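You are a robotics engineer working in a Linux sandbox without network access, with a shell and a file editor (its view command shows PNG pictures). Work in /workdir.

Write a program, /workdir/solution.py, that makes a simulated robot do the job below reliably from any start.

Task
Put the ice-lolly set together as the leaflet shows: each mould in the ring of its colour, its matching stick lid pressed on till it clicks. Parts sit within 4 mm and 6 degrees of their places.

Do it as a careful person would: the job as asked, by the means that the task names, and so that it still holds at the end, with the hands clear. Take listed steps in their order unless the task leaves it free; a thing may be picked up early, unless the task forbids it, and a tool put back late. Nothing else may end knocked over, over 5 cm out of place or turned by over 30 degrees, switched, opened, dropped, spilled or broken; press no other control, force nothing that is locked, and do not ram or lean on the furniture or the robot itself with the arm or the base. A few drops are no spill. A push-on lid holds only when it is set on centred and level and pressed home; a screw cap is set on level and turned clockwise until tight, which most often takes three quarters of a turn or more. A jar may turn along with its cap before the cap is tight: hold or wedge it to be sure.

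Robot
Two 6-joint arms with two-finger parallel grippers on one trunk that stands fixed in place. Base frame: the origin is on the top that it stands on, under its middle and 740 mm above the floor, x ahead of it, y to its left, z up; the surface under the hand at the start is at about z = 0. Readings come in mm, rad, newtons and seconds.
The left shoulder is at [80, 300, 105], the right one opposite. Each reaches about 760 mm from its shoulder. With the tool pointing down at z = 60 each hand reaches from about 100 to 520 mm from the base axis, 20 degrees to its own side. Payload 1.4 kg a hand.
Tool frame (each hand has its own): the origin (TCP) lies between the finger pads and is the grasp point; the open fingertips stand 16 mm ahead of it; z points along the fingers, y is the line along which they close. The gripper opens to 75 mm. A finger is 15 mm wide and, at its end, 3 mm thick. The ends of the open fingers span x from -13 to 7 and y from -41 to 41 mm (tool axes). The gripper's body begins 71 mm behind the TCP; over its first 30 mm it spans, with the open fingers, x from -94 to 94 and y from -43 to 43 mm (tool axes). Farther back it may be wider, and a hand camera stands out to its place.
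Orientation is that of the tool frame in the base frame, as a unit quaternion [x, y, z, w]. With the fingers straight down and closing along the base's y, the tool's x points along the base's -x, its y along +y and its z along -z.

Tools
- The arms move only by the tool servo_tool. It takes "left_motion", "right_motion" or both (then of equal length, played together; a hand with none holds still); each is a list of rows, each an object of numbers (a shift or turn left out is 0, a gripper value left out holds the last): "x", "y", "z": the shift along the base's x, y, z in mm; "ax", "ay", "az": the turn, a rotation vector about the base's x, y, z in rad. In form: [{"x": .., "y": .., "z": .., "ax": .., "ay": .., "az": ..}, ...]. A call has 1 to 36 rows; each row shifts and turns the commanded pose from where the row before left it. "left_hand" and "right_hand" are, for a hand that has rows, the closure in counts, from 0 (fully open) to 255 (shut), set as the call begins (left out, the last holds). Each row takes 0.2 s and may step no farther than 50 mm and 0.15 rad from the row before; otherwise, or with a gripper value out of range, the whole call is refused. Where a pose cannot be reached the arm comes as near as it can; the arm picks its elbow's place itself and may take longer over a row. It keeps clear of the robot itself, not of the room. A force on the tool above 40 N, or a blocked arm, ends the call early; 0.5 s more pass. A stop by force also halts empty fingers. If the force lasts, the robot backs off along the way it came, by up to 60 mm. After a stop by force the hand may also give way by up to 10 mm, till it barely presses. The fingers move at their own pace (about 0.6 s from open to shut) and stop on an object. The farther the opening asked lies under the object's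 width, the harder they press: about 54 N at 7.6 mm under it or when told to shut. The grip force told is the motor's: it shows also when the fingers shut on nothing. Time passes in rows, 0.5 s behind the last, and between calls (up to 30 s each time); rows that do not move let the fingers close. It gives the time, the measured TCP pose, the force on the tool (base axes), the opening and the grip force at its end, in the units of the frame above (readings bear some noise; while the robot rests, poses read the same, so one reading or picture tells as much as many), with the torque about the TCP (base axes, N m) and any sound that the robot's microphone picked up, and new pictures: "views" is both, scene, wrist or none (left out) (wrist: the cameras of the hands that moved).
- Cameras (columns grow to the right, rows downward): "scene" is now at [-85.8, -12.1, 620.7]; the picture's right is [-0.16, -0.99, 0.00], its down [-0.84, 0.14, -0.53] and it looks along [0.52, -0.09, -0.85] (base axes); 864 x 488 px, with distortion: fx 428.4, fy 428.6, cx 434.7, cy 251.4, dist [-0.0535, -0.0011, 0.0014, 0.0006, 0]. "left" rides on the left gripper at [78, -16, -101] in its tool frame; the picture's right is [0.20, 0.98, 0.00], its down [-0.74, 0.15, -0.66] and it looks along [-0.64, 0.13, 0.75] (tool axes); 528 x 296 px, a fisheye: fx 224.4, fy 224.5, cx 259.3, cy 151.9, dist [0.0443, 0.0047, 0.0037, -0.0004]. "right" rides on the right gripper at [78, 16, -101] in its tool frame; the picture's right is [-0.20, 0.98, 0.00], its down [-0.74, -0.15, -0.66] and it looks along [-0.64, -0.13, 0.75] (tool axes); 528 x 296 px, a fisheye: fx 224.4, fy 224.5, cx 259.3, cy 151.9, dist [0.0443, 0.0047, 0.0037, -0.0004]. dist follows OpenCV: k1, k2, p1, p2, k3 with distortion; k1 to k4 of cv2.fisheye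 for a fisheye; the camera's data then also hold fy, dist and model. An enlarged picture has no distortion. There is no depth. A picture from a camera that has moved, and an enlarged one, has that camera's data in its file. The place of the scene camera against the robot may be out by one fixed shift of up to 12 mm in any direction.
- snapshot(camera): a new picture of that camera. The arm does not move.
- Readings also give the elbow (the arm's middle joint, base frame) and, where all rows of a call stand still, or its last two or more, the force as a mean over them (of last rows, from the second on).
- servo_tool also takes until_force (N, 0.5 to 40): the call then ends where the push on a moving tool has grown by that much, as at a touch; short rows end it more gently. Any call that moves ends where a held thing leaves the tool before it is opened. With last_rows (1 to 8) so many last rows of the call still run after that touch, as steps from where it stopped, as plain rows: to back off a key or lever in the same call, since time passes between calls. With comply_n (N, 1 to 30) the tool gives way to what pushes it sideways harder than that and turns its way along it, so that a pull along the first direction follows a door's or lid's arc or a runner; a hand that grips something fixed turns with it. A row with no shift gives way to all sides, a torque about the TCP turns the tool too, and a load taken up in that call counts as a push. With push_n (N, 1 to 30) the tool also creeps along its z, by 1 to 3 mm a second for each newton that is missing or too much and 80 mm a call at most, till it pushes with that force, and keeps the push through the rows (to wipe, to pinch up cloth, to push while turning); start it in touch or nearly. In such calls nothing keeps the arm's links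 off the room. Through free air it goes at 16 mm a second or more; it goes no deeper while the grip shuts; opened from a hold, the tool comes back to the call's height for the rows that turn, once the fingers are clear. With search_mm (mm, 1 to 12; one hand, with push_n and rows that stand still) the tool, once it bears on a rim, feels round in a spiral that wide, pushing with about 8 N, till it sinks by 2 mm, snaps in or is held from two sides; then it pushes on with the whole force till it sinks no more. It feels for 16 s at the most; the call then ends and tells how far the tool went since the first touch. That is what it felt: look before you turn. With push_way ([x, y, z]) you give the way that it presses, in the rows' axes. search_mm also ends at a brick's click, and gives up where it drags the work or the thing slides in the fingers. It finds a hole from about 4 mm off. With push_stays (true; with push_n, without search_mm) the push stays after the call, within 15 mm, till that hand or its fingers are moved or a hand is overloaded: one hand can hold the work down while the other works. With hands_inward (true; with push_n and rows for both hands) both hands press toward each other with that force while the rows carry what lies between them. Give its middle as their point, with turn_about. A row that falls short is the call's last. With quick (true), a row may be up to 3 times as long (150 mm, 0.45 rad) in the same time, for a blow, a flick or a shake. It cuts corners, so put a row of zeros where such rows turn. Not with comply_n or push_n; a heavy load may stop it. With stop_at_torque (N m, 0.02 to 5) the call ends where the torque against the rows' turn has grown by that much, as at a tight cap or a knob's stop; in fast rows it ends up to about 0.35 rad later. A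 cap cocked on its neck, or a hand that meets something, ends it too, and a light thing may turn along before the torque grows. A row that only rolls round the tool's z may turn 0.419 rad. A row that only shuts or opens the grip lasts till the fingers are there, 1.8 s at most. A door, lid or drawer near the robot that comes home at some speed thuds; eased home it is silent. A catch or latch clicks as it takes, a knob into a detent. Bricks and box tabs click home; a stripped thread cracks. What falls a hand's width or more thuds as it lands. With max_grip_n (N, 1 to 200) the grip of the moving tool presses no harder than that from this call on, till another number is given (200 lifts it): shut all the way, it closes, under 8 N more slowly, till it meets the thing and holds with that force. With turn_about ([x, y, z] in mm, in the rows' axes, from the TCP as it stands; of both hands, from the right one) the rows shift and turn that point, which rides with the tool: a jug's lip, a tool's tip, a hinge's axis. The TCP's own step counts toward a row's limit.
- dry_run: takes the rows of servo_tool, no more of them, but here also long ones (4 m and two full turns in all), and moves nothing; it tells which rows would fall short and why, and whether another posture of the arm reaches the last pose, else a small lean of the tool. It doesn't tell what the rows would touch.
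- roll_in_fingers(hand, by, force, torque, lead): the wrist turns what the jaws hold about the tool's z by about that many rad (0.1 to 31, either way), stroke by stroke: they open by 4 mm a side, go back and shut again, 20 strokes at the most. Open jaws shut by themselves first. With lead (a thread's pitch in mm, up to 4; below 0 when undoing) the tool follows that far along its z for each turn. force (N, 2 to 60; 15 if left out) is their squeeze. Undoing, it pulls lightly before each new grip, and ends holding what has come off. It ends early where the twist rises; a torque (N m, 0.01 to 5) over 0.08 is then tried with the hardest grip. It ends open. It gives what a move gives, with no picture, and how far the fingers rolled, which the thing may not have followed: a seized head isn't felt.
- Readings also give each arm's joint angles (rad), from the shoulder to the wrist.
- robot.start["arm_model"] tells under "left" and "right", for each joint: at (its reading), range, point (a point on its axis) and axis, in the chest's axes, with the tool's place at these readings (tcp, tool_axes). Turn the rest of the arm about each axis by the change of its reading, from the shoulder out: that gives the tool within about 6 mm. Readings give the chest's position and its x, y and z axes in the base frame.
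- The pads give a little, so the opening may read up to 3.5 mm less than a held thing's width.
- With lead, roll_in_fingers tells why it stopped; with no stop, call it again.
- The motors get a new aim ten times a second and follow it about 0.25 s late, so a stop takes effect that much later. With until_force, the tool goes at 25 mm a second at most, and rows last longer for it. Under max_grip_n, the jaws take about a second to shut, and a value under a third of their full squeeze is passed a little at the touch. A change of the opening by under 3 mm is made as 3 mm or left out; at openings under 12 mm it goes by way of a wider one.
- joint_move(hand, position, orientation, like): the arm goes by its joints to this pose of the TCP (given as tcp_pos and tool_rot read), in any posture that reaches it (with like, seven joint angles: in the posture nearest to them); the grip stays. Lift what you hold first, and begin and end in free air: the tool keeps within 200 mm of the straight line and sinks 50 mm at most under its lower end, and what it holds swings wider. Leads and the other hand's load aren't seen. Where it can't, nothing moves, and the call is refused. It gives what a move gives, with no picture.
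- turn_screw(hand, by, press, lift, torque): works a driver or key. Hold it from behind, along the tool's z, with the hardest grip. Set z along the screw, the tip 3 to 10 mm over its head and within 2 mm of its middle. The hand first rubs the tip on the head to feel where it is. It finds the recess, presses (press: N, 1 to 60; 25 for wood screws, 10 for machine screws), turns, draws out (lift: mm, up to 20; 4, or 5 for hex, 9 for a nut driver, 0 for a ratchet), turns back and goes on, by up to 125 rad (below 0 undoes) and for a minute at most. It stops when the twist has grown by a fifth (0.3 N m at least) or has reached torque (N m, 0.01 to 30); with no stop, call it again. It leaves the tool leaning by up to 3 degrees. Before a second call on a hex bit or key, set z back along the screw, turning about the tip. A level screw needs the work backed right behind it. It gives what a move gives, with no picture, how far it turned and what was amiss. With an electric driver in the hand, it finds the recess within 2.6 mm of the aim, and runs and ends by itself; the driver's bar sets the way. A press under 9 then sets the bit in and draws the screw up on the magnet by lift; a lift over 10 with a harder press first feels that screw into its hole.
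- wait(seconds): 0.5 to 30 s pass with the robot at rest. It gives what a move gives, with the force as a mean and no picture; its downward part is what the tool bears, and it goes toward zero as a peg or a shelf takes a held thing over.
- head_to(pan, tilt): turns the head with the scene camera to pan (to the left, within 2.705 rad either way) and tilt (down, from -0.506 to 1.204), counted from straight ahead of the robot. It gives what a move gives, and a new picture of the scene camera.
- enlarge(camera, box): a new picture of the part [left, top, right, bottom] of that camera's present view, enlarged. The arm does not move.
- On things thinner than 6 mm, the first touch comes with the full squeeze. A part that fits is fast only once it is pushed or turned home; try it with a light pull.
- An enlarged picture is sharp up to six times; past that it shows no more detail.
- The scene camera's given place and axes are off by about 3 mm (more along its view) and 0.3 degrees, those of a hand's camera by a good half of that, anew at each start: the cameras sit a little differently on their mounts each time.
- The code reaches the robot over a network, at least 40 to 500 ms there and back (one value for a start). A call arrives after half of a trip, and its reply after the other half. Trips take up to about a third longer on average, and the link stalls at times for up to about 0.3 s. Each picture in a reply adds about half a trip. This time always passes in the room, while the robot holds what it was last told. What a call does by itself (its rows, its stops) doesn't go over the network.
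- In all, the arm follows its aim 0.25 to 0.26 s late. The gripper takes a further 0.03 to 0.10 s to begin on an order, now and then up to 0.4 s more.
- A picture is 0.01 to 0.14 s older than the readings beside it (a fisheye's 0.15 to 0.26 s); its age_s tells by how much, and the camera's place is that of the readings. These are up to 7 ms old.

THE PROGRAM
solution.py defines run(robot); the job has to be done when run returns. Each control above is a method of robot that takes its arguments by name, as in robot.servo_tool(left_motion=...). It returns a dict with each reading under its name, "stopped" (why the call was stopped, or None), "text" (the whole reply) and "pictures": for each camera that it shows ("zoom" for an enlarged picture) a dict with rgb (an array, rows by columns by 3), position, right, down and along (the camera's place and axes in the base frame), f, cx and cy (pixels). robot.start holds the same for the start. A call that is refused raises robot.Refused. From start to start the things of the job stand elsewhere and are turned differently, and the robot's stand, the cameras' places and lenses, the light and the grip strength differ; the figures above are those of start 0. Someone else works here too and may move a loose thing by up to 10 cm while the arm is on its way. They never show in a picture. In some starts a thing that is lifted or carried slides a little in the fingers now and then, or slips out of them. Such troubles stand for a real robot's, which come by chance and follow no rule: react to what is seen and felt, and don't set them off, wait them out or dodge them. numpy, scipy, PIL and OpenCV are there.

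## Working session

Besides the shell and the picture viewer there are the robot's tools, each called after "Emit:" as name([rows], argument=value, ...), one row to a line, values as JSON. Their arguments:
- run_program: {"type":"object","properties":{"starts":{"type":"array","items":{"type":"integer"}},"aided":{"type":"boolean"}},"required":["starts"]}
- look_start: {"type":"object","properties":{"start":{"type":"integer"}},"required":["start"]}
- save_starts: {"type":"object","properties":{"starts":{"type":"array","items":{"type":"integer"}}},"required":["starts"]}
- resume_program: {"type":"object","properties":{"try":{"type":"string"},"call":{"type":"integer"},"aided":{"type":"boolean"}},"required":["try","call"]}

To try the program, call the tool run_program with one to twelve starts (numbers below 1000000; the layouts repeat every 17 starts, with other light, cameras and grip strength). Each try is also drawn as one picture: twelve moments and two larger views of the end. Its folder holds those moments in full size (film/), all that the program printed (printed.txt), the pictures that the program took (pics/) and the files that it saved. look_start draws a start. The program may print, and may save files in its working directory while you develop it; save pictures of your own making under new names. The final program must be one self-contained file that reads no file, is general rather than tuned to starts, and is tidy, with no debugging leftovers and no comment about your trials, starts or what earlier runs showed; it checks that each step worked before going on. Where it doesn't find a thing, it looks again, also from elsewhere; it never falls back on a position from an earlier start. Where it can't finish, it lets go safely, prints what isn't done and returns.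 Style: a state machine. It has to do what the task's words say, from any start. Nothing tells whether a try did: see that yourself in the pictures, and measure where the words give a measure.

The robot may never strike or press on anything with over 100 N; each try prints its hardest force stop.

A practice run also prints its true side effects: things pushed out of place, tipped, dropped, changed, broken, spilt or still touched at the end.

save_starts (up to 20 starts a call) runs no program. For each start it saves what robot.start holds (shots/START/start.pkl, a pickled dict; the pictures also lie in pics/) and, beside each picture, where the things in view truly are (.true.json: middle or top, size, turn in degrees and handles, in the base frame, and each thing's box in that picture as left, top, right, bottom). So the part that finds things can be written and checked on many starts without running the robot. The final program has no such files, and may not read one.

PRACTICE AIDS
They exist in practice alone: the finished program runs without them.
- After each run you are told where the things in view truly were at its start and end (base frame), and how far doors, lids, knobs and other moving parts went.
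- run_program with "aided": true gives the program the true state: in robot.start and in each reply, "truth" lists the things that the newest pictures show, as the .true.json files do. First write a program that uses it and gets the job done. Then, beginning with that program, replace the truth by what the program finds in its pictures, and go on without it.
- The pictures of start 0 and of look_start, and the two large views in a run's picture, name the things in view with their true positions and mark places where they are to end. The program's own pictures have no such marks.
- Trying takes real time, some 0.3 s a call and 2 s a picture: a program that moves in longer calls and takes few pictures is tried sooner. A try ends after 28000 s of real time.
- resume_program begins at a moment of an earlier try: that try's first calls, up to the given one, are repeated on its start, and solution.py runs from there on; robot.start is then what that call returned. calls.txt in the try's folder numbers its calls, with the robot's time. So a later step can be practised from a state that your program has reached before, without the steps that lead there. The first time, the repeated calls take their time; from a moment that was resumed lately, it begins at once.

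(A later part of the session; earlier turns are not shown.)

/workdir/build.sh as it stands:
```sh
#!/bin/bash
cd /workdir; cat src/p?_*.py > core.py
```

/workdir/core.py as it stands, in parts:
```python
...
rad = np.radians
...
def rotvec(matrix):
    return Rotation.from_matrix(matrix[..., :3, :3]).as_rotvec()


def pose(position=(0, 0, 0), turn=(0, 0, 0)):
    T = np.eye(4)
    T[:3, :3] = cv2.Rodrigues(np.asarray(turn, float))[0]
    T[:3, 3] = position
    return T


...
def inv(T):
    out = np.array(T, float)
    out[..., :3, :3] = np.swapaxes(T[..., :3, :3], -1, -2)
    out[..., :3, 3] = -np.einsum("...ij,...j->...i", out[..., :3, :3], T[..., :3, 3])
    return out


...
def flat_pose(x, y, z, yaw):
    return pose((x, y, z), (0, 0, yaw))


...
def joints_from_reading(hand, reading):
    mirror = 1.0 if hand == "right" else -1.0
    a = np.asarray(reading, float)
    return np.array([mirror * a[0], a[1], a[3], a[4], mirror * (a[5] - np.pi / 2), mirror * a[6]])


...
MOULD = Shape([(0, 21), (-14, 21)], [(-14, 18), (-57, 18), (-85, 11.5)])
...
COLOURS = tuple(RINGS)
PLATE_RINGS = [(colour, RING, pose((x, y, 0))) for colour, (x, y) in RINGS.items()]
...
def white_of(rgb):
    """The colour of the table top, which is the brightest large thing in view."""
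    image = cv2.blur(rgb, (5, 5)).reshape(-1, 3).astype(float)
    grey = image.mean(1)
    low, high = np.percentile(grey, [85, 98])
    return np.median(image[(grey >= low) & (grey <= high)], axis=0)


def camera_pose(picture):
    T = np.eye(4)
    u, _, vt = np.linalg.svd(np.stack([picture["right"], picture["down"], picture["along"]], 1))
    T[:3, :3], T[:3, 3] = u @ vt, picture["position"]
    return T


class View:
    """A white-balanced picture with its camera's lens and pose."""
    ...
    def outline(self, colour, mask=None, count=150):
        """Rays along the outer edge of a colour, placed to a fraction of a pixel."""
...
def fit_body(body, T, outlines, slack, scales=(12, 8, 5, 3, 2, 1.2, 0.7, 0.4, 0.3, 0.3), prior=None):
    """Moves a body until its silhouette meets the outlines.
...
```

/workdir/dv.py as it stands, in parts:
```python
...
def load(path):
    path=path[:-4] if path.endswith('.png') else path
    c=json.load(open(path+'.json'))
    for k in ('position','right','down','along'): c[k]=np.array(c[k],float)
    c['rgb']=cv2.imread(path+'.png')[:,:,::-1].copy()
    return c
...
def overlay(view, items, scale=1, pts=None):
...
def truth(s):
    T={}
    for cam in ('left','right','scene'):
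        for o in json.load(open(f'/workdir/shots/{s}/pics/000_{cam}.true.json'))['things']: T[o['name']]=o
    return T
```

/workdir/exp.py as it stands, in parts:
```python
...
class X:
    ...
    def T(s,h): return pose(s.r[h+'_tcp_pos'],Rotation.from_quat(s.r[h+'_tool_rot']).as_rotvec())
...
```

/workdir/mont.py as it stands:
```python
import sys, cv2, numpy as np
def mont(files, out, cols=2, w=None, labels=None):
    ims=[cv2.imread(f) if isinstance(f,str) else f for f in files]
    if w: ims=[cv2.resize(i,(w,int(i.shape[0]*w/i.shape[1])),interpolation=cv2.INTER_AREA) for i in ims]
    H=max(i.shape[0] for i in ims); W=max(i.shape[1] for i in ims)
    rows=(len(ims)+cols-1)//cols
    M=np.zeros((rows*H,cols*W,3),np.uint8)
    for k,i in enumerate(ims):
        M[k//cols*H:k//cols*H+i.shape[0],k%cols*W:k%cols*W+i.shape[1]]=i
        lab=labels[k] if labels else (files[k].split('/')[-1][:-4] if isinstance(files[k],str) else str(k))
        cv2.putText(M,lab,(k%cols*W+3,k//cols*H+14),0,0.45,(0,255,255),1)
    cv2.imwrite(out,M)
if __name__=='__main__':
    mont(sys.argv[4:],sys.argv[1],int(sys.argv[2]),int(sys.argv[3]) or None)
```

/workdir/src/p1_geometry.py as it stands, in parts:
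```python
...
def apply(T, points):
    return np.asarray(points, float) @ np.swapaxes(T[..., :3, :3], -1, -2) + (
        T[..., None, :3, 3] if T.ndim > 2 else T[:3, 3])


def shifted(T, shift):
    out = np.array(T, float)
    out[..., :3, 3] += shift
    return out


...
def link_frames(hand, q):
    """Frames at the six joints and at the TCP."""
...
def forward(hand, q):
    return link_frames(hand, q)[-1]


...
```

Emit:
run_program(starts=[0,17,34])

```text
start 0: the program ran to its end; ended at 202 s after 98 calls; force stops 0; side effects: none; picture: runs/005_start0/film.png
truly, at the start (base frame, mm): steel lolly stand middle [353.0, -59.0, 34.0], turned 92.0 degrees; white rack plate middle [246.0, -367.0, 25.0], turned -111.0 degrees; green lolly mould middle [490.0, 233.0, 51.0], turned -99.0 degrees; purple lolly mould middle [415.0, 225.0, 51.0], turned -90.0 degrees; orange lolly mould middle [503.0, 124.0, 51.0], turned 50.0 degrees; yellow lolly mould middle [131.0, 140.0, 19.0], turned 90.0 degrees; red lolly mould middle [245.0, 219.0, 51.0], turned 163.0 degrees; blue lolly mould middle [498.0, 307.0, 51.0], turned -89.0 degrees; blue stick lid middle [526.0, -132.0, 24.0], turned -152.0 degrees; yellow stick lid middle [555.0, -363.0, 24.0], turned -26.0 degrees; red stick lid middle [441.0, -552.0, 24.0], turned -120.0 degrees; orange stick lid middle [414.0, -301.0, 56.0], turned -85.0 degrees; green stick lid middle [421.0, -381.0, 56.0], turned -85.0 degrees; purple stick lid middle [429.0, -460.0, 56.0], turned -85.0 degrees; left mould board middle [375.0, 225.0, 22.0], turned -90.0 degrees; small teal t-shirt middle [369.0, 449.0, 43.0], its own corners (two of the hem, then the upper outer ends) [[363.0, 514.0, 5.0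], [372.0, 456.0, 5.0], [263.0, 413.0, 5.0], [444.0, 502.0, 5.0]], the middle of its top edge [347.0, 403.0, 12.0], 16% lying open
truly, at the end (base frame, mm): steel lolly stand middle [353.0, -59.0, 34.0], turned 92.0 degrees; white rack plate middle [246.0, -367.0, 25.0], turned -111.0 degrees; green lolly mould middle [490.0, 233.0, 51.0], turned -99.0 degrees; purple lolly mould middle [415.0, 225.0, 51.0], turned -90.0 degrees; orange lolly mould middle [503.0, 124.0, 51.0], turned 50.0 degrees; yellow lolly mould middle [131.0, 140.0, 19.0], turned 90.0 degrees; red lolly mould middle [245.0, 219.0, 51.0], turned 163.0 degrees; blue lolly mould middle [498.0, 307.0, 51.0], turned -89.0 degrees; blue stick lid middle [526.0, -132.0, 24.0], turned -152.0 degrees; yellow stick lid middle [555.0, -363.0, 24.0], turned -26.0 degrees; red stick lid middle [441.0, -552.0, 24.0], turned -120.0 degrees; orange stick lid middle [414.0, -301.0, 56.0], turned -85.0 degrees; green stick lid middle [421.0, -381.0, 56.0], turned -85.0 degrees; purple stick lid middle [429.0, -460.0, 56.0], turned -85.0 degrees; left mould board middle [375.0, 225.0, 22.0], turned -90.0 degrees; small teal t-shirt middle [369.0, 449.0, 43.0], its own corners (two of the hem, then the upper outer ends) [[363.0, 514.0, 5.0], [372.0, 456.0, 5.0], [263.0, 413.0, 5.0], [444.0, 502.0, 5.0]], the middle of its top edge [347.0, 403.0, 12.0], 16% lying open
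6  1.11  0.05  0.14] err [ 2.57 -0.67  0.75 -0.01 -0.45  2.79] [ 2.07 -0.77  0.45  0.22 -0.34  0.84] [0.9, 0.8, 1.5]
left [-0.46 -0.61  2.13  1.08 -0.25  0.2 ] err [-2.18 -3.43 -0.43 -1.39  0.92 -0.07] [-2.18 -0.53 -0.73 -0.58  0.53  0.14] [0.8, -0.7, 0.8]
left [ 0.66 -0.54  1.99  1.24  0.59  0.31] err [ 1.72  5.56 -1.66  1.17  0.57  1.19] [ 1.72  2.66 -0.26  0.18  0.18  0.65] [-0.1, 0.5, -0.5]
left [-0.82 -0.19  1.78  1.39 -0.26 -1.19] err [-1.84 -2.29  0.24 -1.25  0.54 -2.25] [-0.14 -1.79  0.24 -0.83 -0.08 -0.41] [-1.0, 0.7, 0.4]
left [-0.71 -0.09  1.73  1.33 -0.22  0.26] err [-2.17  0.95  0.44  0.29  0.05  1.88] [-1.47  1.15  0.44  0.41  0.25  0.61] [0.2, 0.8, -0.6]
left [-0.56 -0.63  2.19  0.97 -0.49  0.6 ] err [-5.12 -2.1  -2.91 -0.77  2.13  0.27] [-1.32 -1.3  -0.51 -0.46  1.04  0.08] [-0.7, -1.4, 1.4]
left [ 0.44 -0.75  2.27  1.16  0.64 -1.43] err [ 1.94  2.94 -1.06  2.15 -0.86 -0.49] [ 1.64  2.04  0.04  1.07 -0.64  0.08] [0.1, -0.9, 1.1]
left [-0.29 -0.47  1.76  1.31  0.03  0.21] err [ 1.52 -2.92  0.78 -1.81  0.07  0.98] [ 1.42 -1.32  0.78 -1.06 -0.01  0.46] [-0.8, 0.0, -0.8]
left [ 0.43 -0.56  2.17  1.19  0.68  1.54] err [-5.03  2.38 -1.74  0.19  2.54  2.37] [-2.13  0.98 -0.54  0.15  0.81  0.52] [0.3, -0.7, 0.4]
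left [-0.59 -0.12  1.74  1.27 -0.43 -0.9 ] err [-0.56 -3.25 -0.1  -0.79  0.72 -2.15] [ 0.94 -2.45  0.1  -0.83  0.23 -0.62] [-0.8, 1.1, -0.7]
left [ 0.03 -0.24  1.69  1.39  0.22  1.47] err [1.76 2.18 0.05 0.43 0.06 2.37] [ 2.56  1.38  0.05  0.4  -0.18  0.99] [0.4, -0.4, -0.3]
left [ 0.42 -0.53  2.    1.33  0.53  0.3 ] err [-1.5   1.5  -0.08  1.18  0.51 -0.98] [-1.4   0.7   0.02  0.31  0.62 -0.38] [0.5, -0.4, 1.6]
left [ 0.17 -0.67  2.14  1.3   0.27  0.6 ] err [-1.34 -3.53  1.11 -1.71  0.63  0.88] [-0.94 -2.53  0.51 -0.97  0.42  0.11] [0.1, 0.9, 0.7]
left [-0.65 -0.16  1.59  1.26 -0.19 -1.31] err [-2.93  1.44 -0.03  0.48  0.75 -2.5 ] [-1.23  1.24  0.17  0.11  0.67 -0.6 ] [-1.0, 0.6, -1.8]
left [-0.51 -0.18  1.74  0.97 -0.27 -1.49] err [-5.32  2.49 -2.65  0.99  1.68 -1.31] [-1.62  1.49 -0.35  0.29  0.97 -0.87] [-0.2, -0.3, -0.3]
left [-0.35 -0.36  2.03  1.13 -0.34 -1.35] err [ 4.13 -4.94  3.92 -1.25 -0.9   0.31] [ 2.63 -3.74  3.02 -0.73 -0.44  0.41] [-0.6, 0.8, 0.0]
left [ 0.01 -0.51  2.09  0.99  0.57 -1.73] err [-0.93  1.34 -3.49  1.86  0.25  0.18] [-1.03 -0.86 -0.99  0.65  0.25 -0.15] [0.0, -0.3, 0.9]
left [ 0.44 -0.49  2.06  1.23  0.42 -0.52] err [ 3.94 -0.98  1.95 -1.47 -0.55  1.99] [ 0.84 -0.48  0.75 -0.87 -0.4   0.36] [-0.4, -1.2, -0.2]

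start 17: the program ran to its end; ended at 188 s after 98 calls; force stops 0; side effects: none; picture: runs/005_start17/film.png
truly, at the start (base frame, mm): steel lolly stand middle [353.0, -59.0, 34.0], turned 92.0 degrees; white rack plate middle [246.0, -367.0, 25.0], turned -111.0 degrees; green lolly mould middle [490.0, 233.0, 51.0], turned -99.0 degrees; purple lolly mould middle [415.0, 225.0, 51.0], turned -90.0 degrees; orange lolly mould middle [503.0, 124.0, 51.0], turned 50.0 degrees; yellow lolly mould middle [131.0, 140.0, 19.0], turned 90.0 degrees; red lolly mould middle [245.0, 219.0, 51.0], turned 163.0 degrees; blue lolly mould middle [498.0, 307.0, 51.0], turned -89.0 degrees; blue stick lid middle [526.0, -132.0, 24.0], turned -152.0 degrees; yellow stick lid middle [555.0, -363.0, 24.0], turned -26.0 degrees; red stick lid middle [441.0, -552.0, 24.0], turned -120.0 degrees; orange stick lid middle [414.0, -301.0, 56.0], turned -85.0 degrees; green stick lid middle [421.0, -381.0, 56.0], turned -85.0 degrees; purple stick lid middle [429.0, -460.0, 56.0], turned -85.0 degrees; left mould board middle [375.0, 225.0, 22.0], turned -90.0 degrees; small teal t-shirt middle [369.0, 449.0, 43.0], its own corners (two of the hem, then the upper outer ends) [[363.0, 514.0, 5.0], [372.0, 456.0, 5.0], [263.0, 413.0, 5.0], [444.0, 502.0, 5.0]], the middle of its top edge [347.0, 403.0, 12.0], 16% lying open
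truly, at the end (base frame, mm): steel lolly stand middle [353.0, -59.0, 34.0], turned 92.0 degrees; white rack plate middle [246.0, -367.0, 25.0], turned -111.0 degrees; green lolly mould middle [490.0, 233.0, 51.0], turned -99.0 degrees; purple lolly mould middle [415.0, 225.0, 51.0], turned -90.0 degrees; orange lolly mould middle [503.0, 124.0, 51.0], turned 50.0 degrees; yellow lolly mould middle [131.0, 140.0, 19.0], turned 90.0 degrees; red lolly mould middle [245.0, 219.0, 51.0], turned 163.0 degrees; blue lolly mould middle [498.0, 307.0, 51.0], turned -89.0 degrees; blue stick lid middle [526.0, -132.0, 24.0], turned -152.0 degrees; yellow stick lid middle [555.0, -363.0, 24.0], turned -26.0 degrees; red stick lid middle [441.0, -552.0, 24.0], turned -120.0 degrees; orange stick lid middle [414.0, -301.0, 56.0], turned -85.0 degrees; green stick lid middle [421.0, -381.0, 56.0], turned -85.0 degrees; purple stick lid middle [429.0, -460.0, 56.0], turned -85.0 degrees; left mould board middle [375.0, 225.0, 22.0], turned -90.0 degrees; small teal t-shirt middle [369.0, 449.0, 43.0], its own corners (two of the hem, then the upper outer ends) [[363.0, 514.0, 5.0], [372.0, 456.0, 5.0], [263.0, 413.0, 5.0], [444.0, 502.0, 5.0]], the middle of its top edge [347.0, 403.0, 12.0], 16% lying open
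0.05  0.14] err [ 2.87  0.33  1.15 -0.18 -0.55  2.51] [ 2.47 -0.17  0.85 -0.1  -0.57  0.64] [0.7, 0.2, 0.1]
left [-0.46 -0.61  2.13  1.08 -0.25  0.2 ] err [-1.18 -3.43 -2.03 -1.1   1.36 -0.18] [-1.38 -0.23 -1.83 -0.51  0.64  0.04] [-0.1, -0.6, 0.5]
left [ 0.66 -0.54  1.99  1.24  0.59  0.31] err [ 0.42  5.16 -1.36  1.36  0.44  1.03] [ 0.52  2.06 -0.36  0.55  0.03  0.32] [-0.8, -0.7, -1.0]
left [-0.82 -0.19  1.78  1.39 -0.26 -1.19] err [-0.74 -1.89  0.44 -1.06  0.59 -1.29] [ 0.06 -1.59  0.04 -0.74  0.07 -0.41] [-0.4, 1.0, -0.6]
left [-0.71 -0.09  1.73  1.33 -0.22  0.26] err [-1.47  2.25  0.24  0.17 -0.16  1.96] [-0.37  1.95  0.34  0.51  0.19  0.62] [-1.8, 1.0, -1.3]
left [-0.56 -0.63  2.19  0.97 -0.49  0.6 ] err [-2.92 -0.   -2.51 -0.78  1.42  0.37] [-1.22  0.3  -1.21 -0.55  0.75 -0.15] [0.6, -1.1, 0.8]
left [ 0.44 -0.75  2.27  1.16  0.64 -1.43] err [ 2.14  2.94 -0.36  2.08 -0.94 -0.49] [ 2.14  2.14  0.64  1.08 -0.79  0.11] [-0.1, -0.3, -0.1]
left [-0.29 -0.47  1.76  1.31  0.03  0.21] err [ 1.72 -4.02  1.18 -1.5   0.12  0.82] [ 2.12 -2.02  1.18 -0.76  0.04  0.31] [-0.6, 0.5, -1.0]
left [ 0.43 -0.56  2.17  1.19  0.68  1.54] err [-3.73  2.18 -2.24  0.06  2.33  2.32] [-0.83  0.68 -0.84  0.33  0.97  0.7 ] [-0.1, -0.5, 0.2]
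left [-0.59 -0.12  1.74  1.27 -0.43 -0.9 ] err [ 0.74 -2.75  0.1  -0.79  0.72 -2.15] [ 1.34 -1.65  0.3  -0.86  0.37 -0.63] [-0.3, 0.4, -0.8]
left [ 0.03 -0.24  1.69  1.39  0.22  1.47] err [ 2.06  2.28 -1.05  0.44  0.22  2.27] [ 2.76  0.78  0.25  0.54 -0.15  0.51] [-0.2, -0.6, -1.8]
left [ 0.42 -0.53  2.    1.33  0.53  0.3 ] err [-1.1   1.6  -0.98  1.2   0.6  -1.11] [-0.6   0.5  -0.48  0.6   0.81 -0.11] [1.0, 0.2, 0.7]
left [ 0.17 -0.67  2.14  1.3   0.27  0.6 ] err [-1.14 -3.23  0.01 -0.88  0.77  0.58] [-0.54 -2.13  0.21 -0.68  0.58  0.04] [0.0, 0.3, 0.1]
left [-0.65 -0.16  1.59  1.26 -0.19 -1.31] err [-2.53  0.64 -0.33  0.03  0.65 -1.37] [-1.73  0.64 -0.33  0.09  0.38 -0.66] [-0.4, 0.9, -1.4]
left [-0.51 -0.18  1.74  0.97 -0.27 -1.49] err [-5.22  1.19 -3.15  0.65  1.6  -1.42] [-1.62  0.09 -1.45  0.09  0.83 -0.87] [0.8, -1.4, 0.6]
left [-0.35 -0.36  2.03  1.13 -0.34 -1.35] err [ 2.83 -3.84  1.62 -1.42 -0.58  0.24] [ 2.03 -3.14  1.02 -1.19 -0.45  0.15] [1.1, -0.7, 0.9]
left [ 0.01 -0.51  2.09  0.99  0.57 -1.73] err [-0.33  3.54 -4.49  1.94 -0.02  0.19] [-0.63  1.24 -2.09  0.83  0.07  0.13] [0.8, 0.1, 1.1]
left [ 0.44 -0.49  2.06  1.23  0.42 -0.52] err [ 4.54 -2.08  2.25 -1.41 -0.24  1.54] [ 2.04 -1.68  1.25 -0.82 -0.16  0.19] [-0.4, -0.1, -0.9]

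start 34: the program ran to its end; ended at 205 s after 98 calls; force stops 0; side effects: none; picture: runs/005_start34/film.png
truly, at the start (base frame, mm): steel lolly stand middle [353.0, -59.0, 34.0], turned 92.0 degrees; white rack plate middle [246.0, -367.0, 25.0], turned -111.0 degrees; green lolly mould middle [490.0, 233.0, 51.0], turned -99.0 degrees; purple lolly mould middle [415.0, 225.0, 51.0], turned -90.0 degrees; orange lolly mould middle [503.0, 124.0, 51.0], turned 50.0 degrees; yellow lolly mould middle [131.0, 140.0, 19.0], turned 90.0 degrees; red lolly mould middle [245.0, 219.0, 51.0], turned 163.0 degrees; blue lolly mould middle [498.0, 307.0, 51.0], turned -89.0 degrees; blue stick lid middle [526.0, -132.0, 24.0], turned -152.0 degrees; yellow stick lid middle [555.0, -363.0, 24.0], turned -26.0 degrees; red stick lid middle [441.0, -552.0, 24.0], turned -120.0 degrees; orange stick lid middle [414.0, -301.0, 56.0], turned -85.0 degrees; green stick lid middle [421.0, -381.0, 56.0], turned -85.0 degrees; purple stick lid middle [429.0, -460.0, 56.0], turned -85.0 degrees; left mould board middle [375.0, 225.0, 22.0], turned -90.0 degrees; small teal t-shirt middle [369.0, 449.0, 43.0], its own corners (two of the hem, then the upper outer ends) [[363.0, 514.0, 5.0], [372.0, 456.0, 5.0], [263.0, 413.0, 5.0], [444.0, 502.0, 5.0]], the middle of its top edge [347.0, 403.0, 12.0], 16% lying open
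truly, at the end (base frame, mm): steel lolly stand middle [353.0, -59.0, 34.0], turned 92.0 degrees; white rack plate middle [246.0, -367.0, 25.0], turned -111.0 degrees; green lolly mould middle [490.0, 233.0, 51.0], turned -99.0 degrees; purple lolly mould middle [415.0, 225.0, 51.0], turned -90.0 degrees; orange lolly mould middle [503.0, 124.0, 51.0], turned 50.0 degrees; yellow lolly mould middle [131.0, 140.0, 19.0], turned 90.0 degrees; red lolly mould middle [245.0, 219.0, 51.0], turned 163.0 degrees; blue lolly mould middle [498.0, 307.0, 51.0], turned -89.0 degrees; blue stick lid middle [526.0, -132.0, 24.0], turned -152.0 degrees; yellow stick lid middle [555.0, -363.0, 24.0], turned -26.0 degrees; red stick lid middle [441.0, -552.0, 24.0], turned -120.0 degrees; orange stick lid middle [414.0, -301.0, 56.0], turned -85.0 degrees; green stick lid middle [421.0, -381.0, 56.0], turned -85.0 degrees; purple stick lid middle [429.0, -460.0, 56.0], turned -85.0 degrees; left mould board middle [375.0, 225.0, 22.0], turned -90.0 degrees; small teal t-shirt middle [369.0, 449.0, 43.0], its own corners (two of the hem, then the upper outer ends) [[363.0, 514.0, 5.0], [372.0, 456.0, 5.0], [263.0, 413.0, 5.0], [444.0, 502.0, 5.0]], the middle of its top edge [347.0, 403.0, 12.0], 16% lying open
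96  1.11  0.05  0.14] err [ 2.87  0.93  2.05 -0.14 -0.78  2.76] [ 2.37  0.93  1.95 -0.02 -0.69  0.78] [0.4, 0.0, 0.8]
left [-0.46 -0.61  2.13  1.08 -0.25  0.2 ] err [-1.98 -2.63 -0.83 -1.57  0.97  0.14] [-1.18 -0.73 -0.33 -0.89  0.5   0.31] [0.0, -0.1, -0.3]
left [ 0.66 -0.54  1.99  1.24  0.59  0.31] err [1.42 3.66 1.14 1.59 0.25 1.14] [ 1.62  1.06  2.14  0.51 -0.1   0.45] [-0.4, -0.4, 0.0]
left [-0.82 -0.19  1.78  1.39 -0.26 -1.19] err [ 1.46 -3.29  0.44 -1.07  0.7  -2.1 ] [ 2.46 -2.49  0.34 -0.63  0.09 -0.39] [-0.3, 0.0, -1.3]
left [-0.71 -0.09  1.73  1.33 -0.22  0.26] err [-1.17  2.35  0.34  0.16 -0.15  2.01] [-0.17  2.45  0.44  0.41 -0.01  0.6 ] [-0.7, 0.9, -0.5]
left [-0.56 -0.63  2.19  0.97 -0.49  0.6 ] err [-5.52 -1.8  -1.91 -0.89  2.21  0.29] [-1.62 -1.    0.59 -0.42  0.99  0.25] [0.2, 0.6, 0.7]
left [ 0.44 -0.75  2.27  1.16  0.64 -1.43] err [ 2.24  3.44 -0.16  1.62 -0.6  -0.28] [ 2.44  3.04  0.34  0.93 -0.34  0.22] [1.2, -0.7, -0.3]
left [-0.29 -0.47  1.76  1.31  0.03  0.21] err [ 3.02 -3.82  0.78 -1.73 -0.06  1.01] [ 3.12 -1.62  1.28 -0.82 -0.21  0.28] [-1.0, 0.0, -1.5]
left [ 0.43 -0.56  2.17  1.19  0.68  1.54] err [-4.63  2.28 -1.64 -0.17  2.35  2.52] [-1.83  1.08  0.16  0.03  0.88  0.56] [0.6, 0.1, 0.1]
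left [-0.59 -0.12  1.74  1.27 -0.43 -0.9 ] err [ 0.34 -1.95  0.5  -0.58  0.52 -2.34] [ 1.34 -1.25  1.   -0.77 -0.1  -0.64] [0.0, -1.1, -0.1]
left [ 0.03 -0.24  1.69  1.39  0.22  1.47] err [ 1.06  1.68 -1.65  0.34  0.16  2.42] [ 2.26  1.08 -1.15  0.45 -0.22  0.67] [0.6, -0.3, 0.2]
left [ 0.42 -0.53  2.    1.33  0.53  0.3 ] err [-1.6   1.1  -0.78  0.86  0.33 -0.67] [-1.4   1.1  -0.48  0.53  0.41 -0.29] [0.3, -1.3, -0.9]
left [ 0.17 -0.67  2.14  1.3   0.27  0.6 ] err [-1.84 -3.93  0.91 -1.68  0.62  0.77] [-1.44 -2.13  0.31 -0.88  0.54  0.37] [-0.8, 0.2, -0.2]
left [-0.65 -0.16  1.59  1.26 -0.19 -1.31] err [-5.03 -0.06 -2.33  0.51  0.49 -2.74] [-1.93 -1.76 -1.13 -0.1   0.21 -0.59] [-0.5, 1.9, -1.3]
left [-0.51 -0.18  1.74  0.97 -0.27 -1.49] err [-6.12 -0.21 -4.65  1.    1.54 -1.47] [-2.12 -0.91 -2.35  0.33  0.74 -0.62] [0.0, 0.8, 0.1]
left [-0.35 -0.36  2.03  1.13 -0.34 -1.35] err [ 4.53 -5.44  1.32 -1.21 -0.87  0.58] [ 3.53 -4.84  0.62 -1.07 -0.54  0.38] [0.8, -1.2, 1.4]
left [ 0.01 -0.51  2.09  0.99  0.57 -1.73] err [-0.13  3.14 -3.79  1.87  0.45  0.21] [-1.03  1.24 -1.49  0.8   0.63 -0.05] [1.5, 0.0, 0.2]
left [ 0.44 -0.49  2.06  1.23  0.42 -0.52] err [ 4.04 -1.98  1.65 -0.97 -0.61  0.79] [ 2.54 -1.38  0.85 -0.64 -0.51  0.06] [-0.6, -1.4, -0.4]
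```

```bash
cd /workdir; ls runs; ls -l --time-style=full-iso runs/00[456]*/printed.txt runs/00[456]*/solution.py; head -30 runs/004*/printed.txt | cut -c1-200
```

```text
002_start0
003_start0
005_start0
005_start17
005_start34
-rw-r--r-- 1 agent agent 6759 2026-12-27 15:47:26.314506682 +0000 runs/005_start0/printed.txt
-rw-r--r-- 1 agent agent 1240 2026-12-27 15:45:35.330081306 +0000 runs/005_start0/solution.py
-rw-r--r-- 1 agent agent 6766 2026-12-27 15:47:20.362506465 +0000 runs/005_start17/printed.txt
-rw-r--r-- 1 agent agent 1240 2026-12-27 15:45:34.238225252 +0000 runs/005_start17/solution.py
-rw-r--r-- 1 agent agent 6757 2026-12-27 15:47:26.506506689 +0000 runs/005_start34/printed.txt
-rw-r--r-- 1 agent agent 1240 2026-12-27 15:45:34.725930872 +0000 runs/005_start34/solution.pyhead: cannot open 'runs/004*/printed.txt' for reading: No such file or directory
```

```bash
cd /workdir
cat > cal1.py <<'EOF'
from exp import *
from dv import overlay, truth
from mont import mont
tr=truth(0)
def bodyfor(h):
    B=[]
    if h=='right':
        P=flat_pose(246,-367,14,rad(-111)); B+=[(c,s,P@l) for c,s,l in PLATE_RINGS]
    for c in COLOURS:
        o=tr[c+' lolly mould']
        if o['tilt']==0 and h=='left': B.append((c,MOULD,pose([o['centre'][0],o['centre'][1],93])))
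    return B
out={}
for s in (0,17,34):
    S,log=pickle.load(open(f'runs/005_start{s}/log.pkl','rb')); ims=[]
    for h,r,cmd in log:
        p=r['pictures'][h]; w=white_of(S['pictures'][h]['rgb']); C=camera_pose(p)
        v=View(p,w,C); B=bodyfor(h); ctr=pose(np.mean([l[:3,3] for _,_,l in B],0)); B=[(c,sh,inv(ctr)@l) for c,sh,l in B]
        o={c:v.outline(c) for c in COLOURS}
        F=fit_body(B,ctr,o,[30,30,30,.1,.1,.1],scales=(25,20,15,12,8,5,3,2,1.2,.7,.5,.5,.5))
        Tm=pose(r[h+'_tcp_pos'],Rotation.from_quat(r[h+'_tool_rot']).as_rotvec())
        Tt=ctr@inv(F.T)@Tm
        q=joints_from_reading(h,r[h+'_joint angles'])
        D=inv(Tm)@Tt
        if s==0: print(h[0],q,'dp',Tt[:3,3]-Tm[:3,3],'tool rot',np.degrees(rotvec(D)),F.count)
        out.setdefault((s,h),[]).append((q,Tm,Tt,F,ctr,inv(Tm)@C))
        ims.append(overlay(v,[(sh,F.T@l) for _,sh,l in B]))
    if s==0: mont(ims[::4],'v/a.png',3)
pickle.dump(out,open('cal1.pkl','wb'))
EOF
python3 cal1.py
```

```text
r [-0.87 -0.17  1.85  1.33 -0.21 -0.98] dp [-7.47 -8.31  2.46] tool rot [ 1.88 -0.4  -3.15] 512
r [-0.66 -0.7   2.06  1.44 -0.51  1.37] dp [-3.7  -3.76  6.88] tool rot [-0.88 -1.75 -2.81] 326
r [-0.02 -0.42  2.05  1.31  0.16 -1.04] dp [-3.37  2.81  7.91] tool rot [ 3.76  0.28 -1.52] 488
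r [-0.5  -0.33  1.9   1.3  -0.42  0.8 ] dp [-6.8  -0.13  2.83] tool rot [-0.55 -2.8  -3.28] 417
r [ 0.08 -0.36  2.02  1.3   0.11 -1.23] dp [ 0.26 -2.02  8.36] tool rot [ 2.6  -0.53 -1.97] 416
r [-0.68 -0.4   1.94  1.36 -0.36  1.09] dp [-9.46 -1.35  3.69] tool rot [-1.67 -1.83 -3.24] 395
r [ 0.09  0.26  1.47  1.45  0.44 -1.27] dp [4.07 0.66 4.16] tool rot [ 1.68  0.27 -1.34] 362
r [-0.66 -0.64  1.9   1.4   0.12 -0.91] dp [-10.71  -4.06   8.87] tool rot [ 2.61 -1.28 -1.87] 449
r [ 0.44 -0.79  2.34  1.11  0.43 -1.54] dp [-4.32  4.86 12.85] tool rot [ 2.96  1.45 -1.54] 453
r [-0.48 -0.69  2.22  1.21 -0.29 -1.59] dp [-5.33 -3.15  8.64] tool rot [ 2.74  1.72 -3.04] 464
r [-0.15 -0.56  2.04  1.46  0.19  0.43] dp [-4.99 -1.17  5.82] tool rot [-0.41 -2.53 -1.88] 522
r [-0.84 -0.25  1.98  1.11 -0.61  1.56] dp [-7.61 -1.13  3.24] tool rot [-1.49 -1.17 -3.35] 182
r [ 0.51 -0.43  1.83  1.48  0.16  1.43] dp [-3.03  8.02  7.35] tool rot [-2.2  -1.75 -1.84] 246
r [ 0.51 -0.77  2.36  1.19  0.52 -1.39] dp [-3.99  7.39 12.68] tool rot [ 3.19  1.23 -1.36] 472
r [-1.03 -0.36  1.87  1.48 -0.21 -0.6 ] dp [-11.75  -8.27   3.21] tool rot [ 1.63 -0.96 -3.07] 466
r [-0.56 -0.39  1.91  1.27 -0.15 -1.62] dp [-6.66 -4.59  9.31] tool rot [ 2.76  1.23 -2.44] 499
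r [-0.22 -0.61  2.13  1.46 -0.   -1.49] dp [-2.12 -0.45  7.49] tool rot [ 3.11  1.31 -2.26] 539
r [ 0.39 -0.48  1.94  1.48  0.15  0.78] dp [-3.72  5.    6.72] tool rot [-0.97 -2.83 -1.89] 423
r [ 0.1  -0.4   2.05  1.35  0.46 -0.78] dp [-2.15  2.58  8.25] tool rot [ 2.5  -1.06 -1.31] 536
r [-0.02 -0.6   2.06  1.25  0.1  -1.85] dp [-7.79  7.14 12.33] tool rot [ 3.12  4.03 -2.63] 385
r [-1.04 -0.68  2.12  1.45 -0.14 -0.8 ] dp [-13.46  -6.15   5.22] tool rot [ 2.35 -1.03 -2.74] 376
r [-0.37 -0.54  1.89  1.46 -0.2  -0.63] dp [-3.96 -2.09  5.57] tool rot [ 3.11 -0.81 -2.39] 346
r [-0.55 -0.29  1.78  1.47 -0.19  0.92] dp [-4.43 -1.49  4.42] tool rot [-0.56 -2.11 -2.62] 459
r [ 0.08 -0.73  2.21  1.22  0.45 -1.08] dp [-4.62  1.04 11.62] tool rot [ 2.59  0.02 -1.06] 497
l [-0.24 -0.7   2.32  0.84  0.19 -0.73] dp [-8.63 -2.94  6.15] tool rot [ 2.26 -0.64  5.11] 276
l [-1.03 -0.27  1.85  1.31 -0.62 -1.53] dp [-14.19 -15.23   2.35] tool rot [0.4  1.46 3.01] 335
l [-0.18 -0.25  1.7   1.27 -0.14  0.65] dp [ 0.18 -2.68  5.76] tool rot [ 0.25 -2.62  4.89] 368
l [-0.58 -0.54  2.09  1.12 -0.47  1.61] dp [-3.28 -7.88  7.33] tool rot [-1.73 -1.89  3.86] 295
l [-0.15 -0.11  1.66  1.19  0.1   0.74] dp [ 1.25 -2.47  5.38] tool rot [-0.28 -2.64  5.39] 402
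l [-0.77  0.01  1.64  1.03 -0.44 -1.61] dp [ -7.81 -10.31   0.71] tool rot [1.1  1.29 3.83] 316
l [ 0.02 -0.38  1.96  1.1   0.04  0.12] dp [-3.82  2.43  8.12] tool rot [ 1.63 -1.93  5.08] 291
l [-0.46 -0.61  2.13  1.09 -0.24  0.2 ] dp [-6.41 -4.18  9.36] tool rot [ 1.2  -1.49  4.93] 367
l [ 0.65 -0.53  1.98  1.23  0.58  0.3 ] dp [-12.61   8.25   8.15] tool rot [ 0.85 -2.6   5.51] 208
l [-0.82 -0.2   1.78  1.38 -0.25 -1.19] dp [-11.85 -13.08   4.76] tool rot [1.98 1.01 3.66] 321
l [-0.72 -0.09  1.73  1.35 -0.23  0.25] dp [-4.55 -7.42  1.95] tool rot [ 1.13 -2.36  4.47] 288
l [-0.56 -0.62  2.17  0.98 -0.47  0.59] dp [-3.81 -5.68  9.89] tool rot [ 0.84 -1.67  5.46] 337
l [ 0.44 -0.76  2.27  1.15  0.62 -1.43] dp [-9.02 -3.44  9.35] tool rot [2.17 1.42 6.13] 320
l [-0.28 -0.47  1.76  1.3   0.05  0.2 ] dp [-8.49 -3.31 11.16] tool rot [ 0.98 -2.22  4.26] 233
l [ 0.43 -0.56  2.16  1.2   0.67  1.54] dp [ 2.93 10.77  8.83] tool rot [-1.12 -3.08  6.78] 345
l [-0.58 -0.12  1.74  1.26 -0.41 -0.89] dp [-8.21 -7.27  1.88] tool rot [2.55 0.13 3.85] 352
l [ 0.02 -0.23  1.69  1.38  0.21  1.45] dp [ 3.48 -2.82  6.52] tool rot [-2.06 -1.89  5.59] 346
l [ 0.41 -0.52  2.    1.34  0.52  0.3 ] dp [-3.98  3.55  8.93] tool rot [-0.12 -1.94  6.64] 282
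l [ 0.17 -0.66  2.13  1.31  0.28  0.59] dp [ 1.16  1.51 10.17] tool rot [-0.04 -0.07  5.48] 259
l [-0.64 -0.15  1.58  1.27 -0.18 -1.29] dp [ -6.79 -11.56   5.9 ] tool rot [1.38 1.02 3.81] 332
l [-0.5  -0.17  1.73  0.99 -0.26 -1.47] dp [-8.96 -8.3   3.83] tool rot [1.94 1.49 4.37] 378
l [-0.35 -0.36  2.01  1.13 -0.34 -1.36] dp [-7.77 -9.05  4.16] tool rot [2.3  1.77 3.77] 387
l [ 0.   -0.51  2.09  0.99  0.56 -1.73] dp [-11.4   -4.85  10.16] tool rot [1.69 2.   6.01] 190
l [ 0.45 -0.49  2.06  1.23  0.44 -0.52] dp [-7.41  1.26  8.02] tool rot [ 2.46 -0.58  5.45] 249
```

View /workdir/v/a.png

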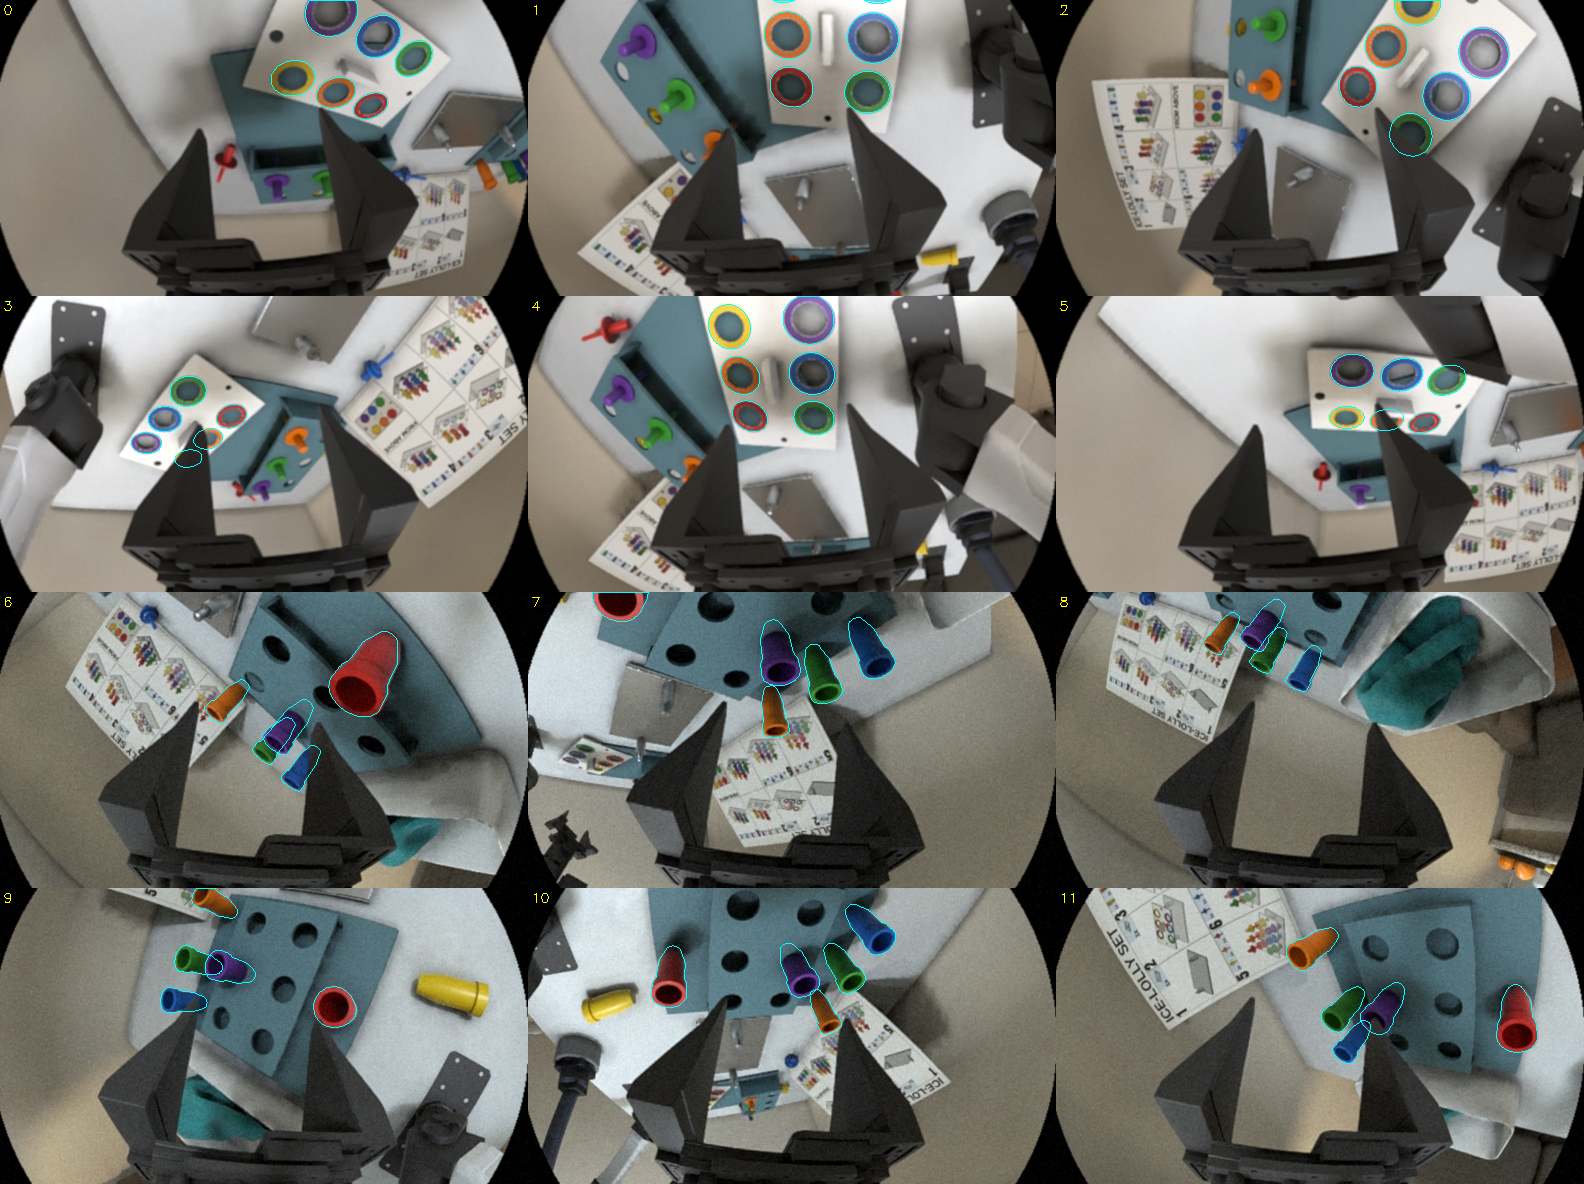

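```bash
cd /workdir; cat > cal2.py <<'EOF'
from exp import *
out=pickle.load(open('cal1.pkl','rb'))
def tau(h,q):
    f=link_frames(h,q); ax=[2,1,1,1,0,2]
    coms=[(1,[0,0,132],1.5),(2,[-55,0,125],1.0),(3,[0,0,50],.45),(4,[0,0,10],.4),(5,[5,0,70],.6)]
    t=np.zeros(6)
    for k,c,m in coms:
        P=apply(f[k],c)
        for j in range(k+1): t[j]+=np.cross(P-f[j][:3,3],[0,0,-9.81*m])@f[j][:3,ax[j]]/1000
    return t
for (s,h),L in out.items():
    Q=np.array([l[0] for l in L]); TAU=np.array([tau(h,q) for q in Q]); SG=np.sign(np.diff(np.vstack([Q[:1],Q]),axis=0))
    W=[np.linalg.cholesky(np.linalg.inv(np.linalg.inv(l[3].information)+np.diag([.2,.2,.2,.001,.001,.001])**2)).T for l in L]
    def res(x,feat,raw=False):
        r=[]
        dq=x[:6]+sum(F*x[16+6*i:22+6*i] for i,F in enumerate(feat))
        Tt=forward(h,Q+dq)
        for k,(q,Tm,_,F,ctr,M) in enumerate(L):
            T=Tt[k]@inv(forward(h,q))@Tm@M@pose(x[6:9],x[9:12])@inv(M)
            c=shifted(ctr@pose(turn=[0,0,x[15]]),x[12:15])
            P=Tm@inv(T)@c
            e=np.r_[P[:3,3]-F.T[:3,3],rotvec(P@inv(F.T))]
            r.append(e if raw else W[k]@e)
        if raw: return np.array(r)
        return np.r_[np.ravel(r),x[6:9]/2,x[9:12]/.003,x[12:15]/.4,x[15]/.006,x[16:]/.03]
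    for name,feat in (('off',[]),('+tau',[TAU]),('+tau+sgn(tau)',[TAU,np.tanh(TAU/.05)]),('+tau+sgnmove',[TAU,SG]),('+tau+scale',[TAU,Q-Q.mean(0)])):
        R=least_squares(res,np.zeros(16+6*len(feat)),args=(feat,),loss='soft_l1',x_scale='jac')
        e=res(R.x,feat,True); m=1.48*np.median(np.abs(e),0)
        print(s,h[0],name,'cost %.0f'%R.cost,m[:3],np.degrees(m[3:]),'| off',np.degrees(R.x[:6]).round(1),'cam',R.x[6:9].round(1),np.degrees(R.x[16:]).round(2))
print(TAU.mean(0),TAU.std(0))
EOF
python3 cal2.py
```

```text
0 r off cost 181 [0.67 0.59 0.58] [0.71 0.46 0.26] | off [ 1.8  0.  -0.4 -2.   1.5 -2.2] cam [-0.7 -0.3 -4.2] []
0 r +tau cost 174 [0.57 0.47 0.53] [0.63 0.47 0.25] | off [ 1.7 -0.1 -1.6 -1.6  1.4 -2.2] cam [-0.7 -1.1 -3. ] [0.   0.07 0.15 0.1  0.79 0.14]
0 r +tau+sgn(tau) cost 163 [0.54 0.39 0.48] [0.63 0.41 0.26] | off [ 1.7 -0.2 -1.7 -1.8  1.4 -2.3] cam [-0.8 -1.  -2.9] [ 0.    0.04  0.19  0.08  0.63 -0.01 -0.    0.09  0.    0.15  0.03 -0.03]
0 r +tau+sgnmove cost 157 [0.47 0.48 0.63] [0.66 0.42 0.23] | off [ 1.7 -0.1 -2.2 -1.5  1.4 -2.4] cam [-0.7 -1.4 -2.3] [ 0.    0.07  0.26  0.14  0.8  -0.15 -0.1   0.02 -0.03  0.02 -0.08  0.03]
0 r +tau+scale cost 164 [0.5  0.65 0.56] [0.68 0.43 0.29] | off [ 1.7  0.2 -2.  -1.8  1.5 -2.2] cam [-0.8 -0.4 -3.5] [ 0.   -0.39  0.31  0.31  2.02  0.4   0.21  4.4   0.61  0.38  0.61  0.01]
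0 l off cost 278 [1.61 1.32 1.06] [0.44 0.27 0.44] | off [ 0.3  0.5 -0.4 -2.1  2.1  5.2] cam [ 0.2  0.  -4.4] []
0 l +tau cost 268 [1.51 1.2  1.2 ] [0.34 0.32 0.42] | off [ 0.4  0.6  0.6 -2.5  2.1  5.3] cam [ 0.3  0.8 -5. ] [ 0.   -0.02 -0.16  0.21 -0.81 -2.45]
0 l +tau+sgn(tau) cost 256 [1.55 0.97 1.09] [0.36 0.32 0.33] | off [ 0.4  0.5  0.9 -2.6  2.1  5.4] cam [ 0.2  1.3 -5.3] [ 0.   -0.   -0.17  0.22 -2.12 -0.   -0.   -0.05  0.   -0.02  0.24 -0.49]
0 l +tau+sgnmove cost 245 [1.42 0.94 1.26] [0.36 0.29 0.31] | off [ 0.4  1.  -0.7 -2.2  2.1  5.4] cam [ 0.5 -0.1 -4.2] [-0.   -0.05  0.    0.09 -0.62 -2.94 -0.1  -0.   -0.04 -0.05 -0.03 -0.  ]
0 l +tau+scale cost 252 [1.41 1.58 0.85] [0.45 0.27 0.32] | off [ 0.4  0.   1.7 -2.7  2.2  5.4] cam [ 0.5  0.9 -5.3] [ 0.    0.39 -0.39  0.57 -1.05 -0.56 -0.11 -2.76  0.41  0.64 -0.12  0.12]
17 r off cost 165 [0.37 0.65 0.57] [0.53 0.41 0.17] | off [ 1.8  0.1 -0.3 -2.1  1.5 -2.4] cam [-2.  -0.6 -3.3] []
17 r +tau cost 155 [0.32 0.58 0.5 ] [0.64 0.33 0.17] | off [ 1.8 -0.1 -1.2 -1.8  1.4 -2.4] cam [-1.8 -1.3 -2.2] [0.   0.09 0.11 0.15 0.62 0.58]
17 r +tau+sgn(tau) cost 143 [0.26 0.51 0.42] [0.65 0.34 0.19] | off [ 1.8 -0.2 -0.6 -2.1  1.4 -2.4] cam [-1.9 -0.8 -2.7] [ 0.    0.07  0.04  0.07 -0.19 -0.    0.    0.05 -0.    0.14  0.09  0.07]
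17 r +tau+sgnmove cost 144 [0.3  0.43 0.62] [0.68 0.33 0.11] | off [ 1.8 -0.1 -1.5 -1.8  1.4 -2.5] cam [-1.8 -1.5 -1.8] [-0.    0.07  0.16  0.17  0.66 -0.17 -0.09  0.04 -0.02  0.01 -0.04  0.01]
17 r +tau+scale cost 148 [0.23 0.64 0.51] [0.71 0.3  0.18] | off [ 1.8  0.6 -2.  -1.8  1.4 -2.4] cam [-1.9 -1.1 -2.4] [ 0.   -0.53  0.29  0.25  2.09  0.63  0.08  5.03  0.32  0.03  0.63 -0.01]
17 l off cost 305 [1.73 1.06 1.06] [0.39 0.39 0.38] | off [ 0.4  0.6 -0.5 -2.   2.1  5.4] cam [-0.3  1.1 -6.1] []
17 l +tau cost 302 [2.12 1.   0.92] [0.38 0.44 0.38] | off [ 0.4  0.6 -0.  -2.3  2.2  5.5] cam [-0.2  1.9 -6.7] [-0.   -0.01 -0.06  0.11 -0.44 -3.03]
17 l +tau+sgn(tau) cost 287 [1.88 0.79 1.08] [0.25 0.5  0.36] | off [ 0.5  0.6 -0.3 -2.2  2.1  5.4] cam [-0.3  1.7 -6.5] [ 0.   -0.02  0.    0.   -1.98  0.    0.    0.01  0.   -0.01  0.3  -0.48]
17 l +tau+sgnmove cost 271 [1.72 0.89 0.73] [0.29 0.3  0.33] | off [ 0.5  1.1 -1.3 -2.1  2.2  5.6] cam [ 0.   1.4 -5.8] [-0.   -0.04  0.1   0.02 -0.22 -3.31 -0.12 -0.07 -0.07 -0.06 -0.02  0.03]
17 l +tau+scale cost 284 [1.54 0.81 0.77] [0.33 0.36 0.34] | off [ 0.6  0.5  0.  -2.3  2.2  5.5] cam [-0.2  1.3 -6.4] [ 0.    0.28 -0.18  0.41 -0.19 -0.41 -0.18 -1.99  0.46  0.64  0.01  0.13]
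34 r off cost 164 [0.31 0.62 0.54] [0.61 0.27 0.19] | off [ 1.9  0.  -0.3 -2.1  1.5 -2.3] cam [-1.3  2.1 -2.3] []
34 r +tau cost 155 [0.34 0.66 0.63] [0.59 0.32 0.19] | off [ 1.8 -0.1 -1.6 -1.7  1.4 -2.3] cam [-1.1  1.2 -1. ] [-0.    0.07  0.18  0.14  0.74  0.51]
34 r +tau+sgn(tau) cost 145 [0.29 0.54 0.66] [0.55 0.29 0.17] | off [ 1.8 -0.2 -1.1 -1.9  1.4 -2.4] cam [-1.2  1.5 -1.3] [ 0.    0.07  0.11  0.06  0.05 -0.01 -0.    0.02 -0.    0.14  0.07  0.05]
34 r +tau+sgnmove cost 146 [0.3  0.54 0.48] [0.62 0.28 0.1 ] | off [ 1.8 -0.1 -1.4 -1.8  1.4 -2.4] cam [-1.1  1.2 -1. ] [ 0.    0.06  0.15  0.12  0.52  0.04 -0.06  0.05 -0.01 -0.01 -0.04  0.01]
34 r +tau+scale cost 145 [0.3  0.61 0.57] [0.71 0.29 0.16] | off [ 1.8  0.4 -1.3 -1.6  1.5 -2.3] cam [-1.2  1.  -0.9] [ 0.   -0.43  0.11  0.17  2.48  0.15  0.06  4.28  0.35 -0.4   0.66 -0.03]
34 l off cost 291 [1.78 1.14 1.  ] [0.49 0.3  0.33] | off [ 0.5  0.7 -0.8 -1.9  2.1  5.4] cam [-0.6  0.8 -2.7] []
34 l +tau cost 284 [1.84 1.28 0.82] [0.46 0.3  0.28] | off [ 0.5  0.5  1.3 -2.4  2.1  5.4] cam [-0.6  1.5 -3.5] [ 0.    0.02 -0.31  0.32 -0.12 -5.12]
34 l +tau+sgn(tau) cost 276 [1.75 0.89 0.82] [0.5  0.29 0.23] | off [ 0.5  0.4  1.5 -2.4  2.1  5.4] cam [-0.8  1.9 -4. ] [-0.    0.02 -0.32  0.26 -0.9  -0.02  0.   -0.02 -0.   -0.02  0.15 -0.71]
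34 l +tau+sgnmove cost 250 [1.86 1.05 0.89] [0.43 0.3  0.32] | off [ 0.6  0.9 -0.3 -2.1  2.1  5.5] cam [-0.5  0.9 -2.7] [ 0.   -0.01 -0.09  0.02  0.06 -1.38 -0.12 -0.08 -0.06 -0.08 -0.    0.11]
34 l +tau+scale cost 264 [1.28 1.17 0.61] [0.56 0.27 0.27] | off [ 0.6  0.6  0.8 -2.5  2.1  5.4] cam [-0.6  1.2 -3.5] [ 0.    0.16 -0.28  0.76  0.47  0.02 -0.13 -0.58  0.55  0.91  0.13  0.17]
[ 0.    2.13  5.18  0.54 -0.    0.  ] [0.   1.62 0.19 0.17 0.15 0.01]
```

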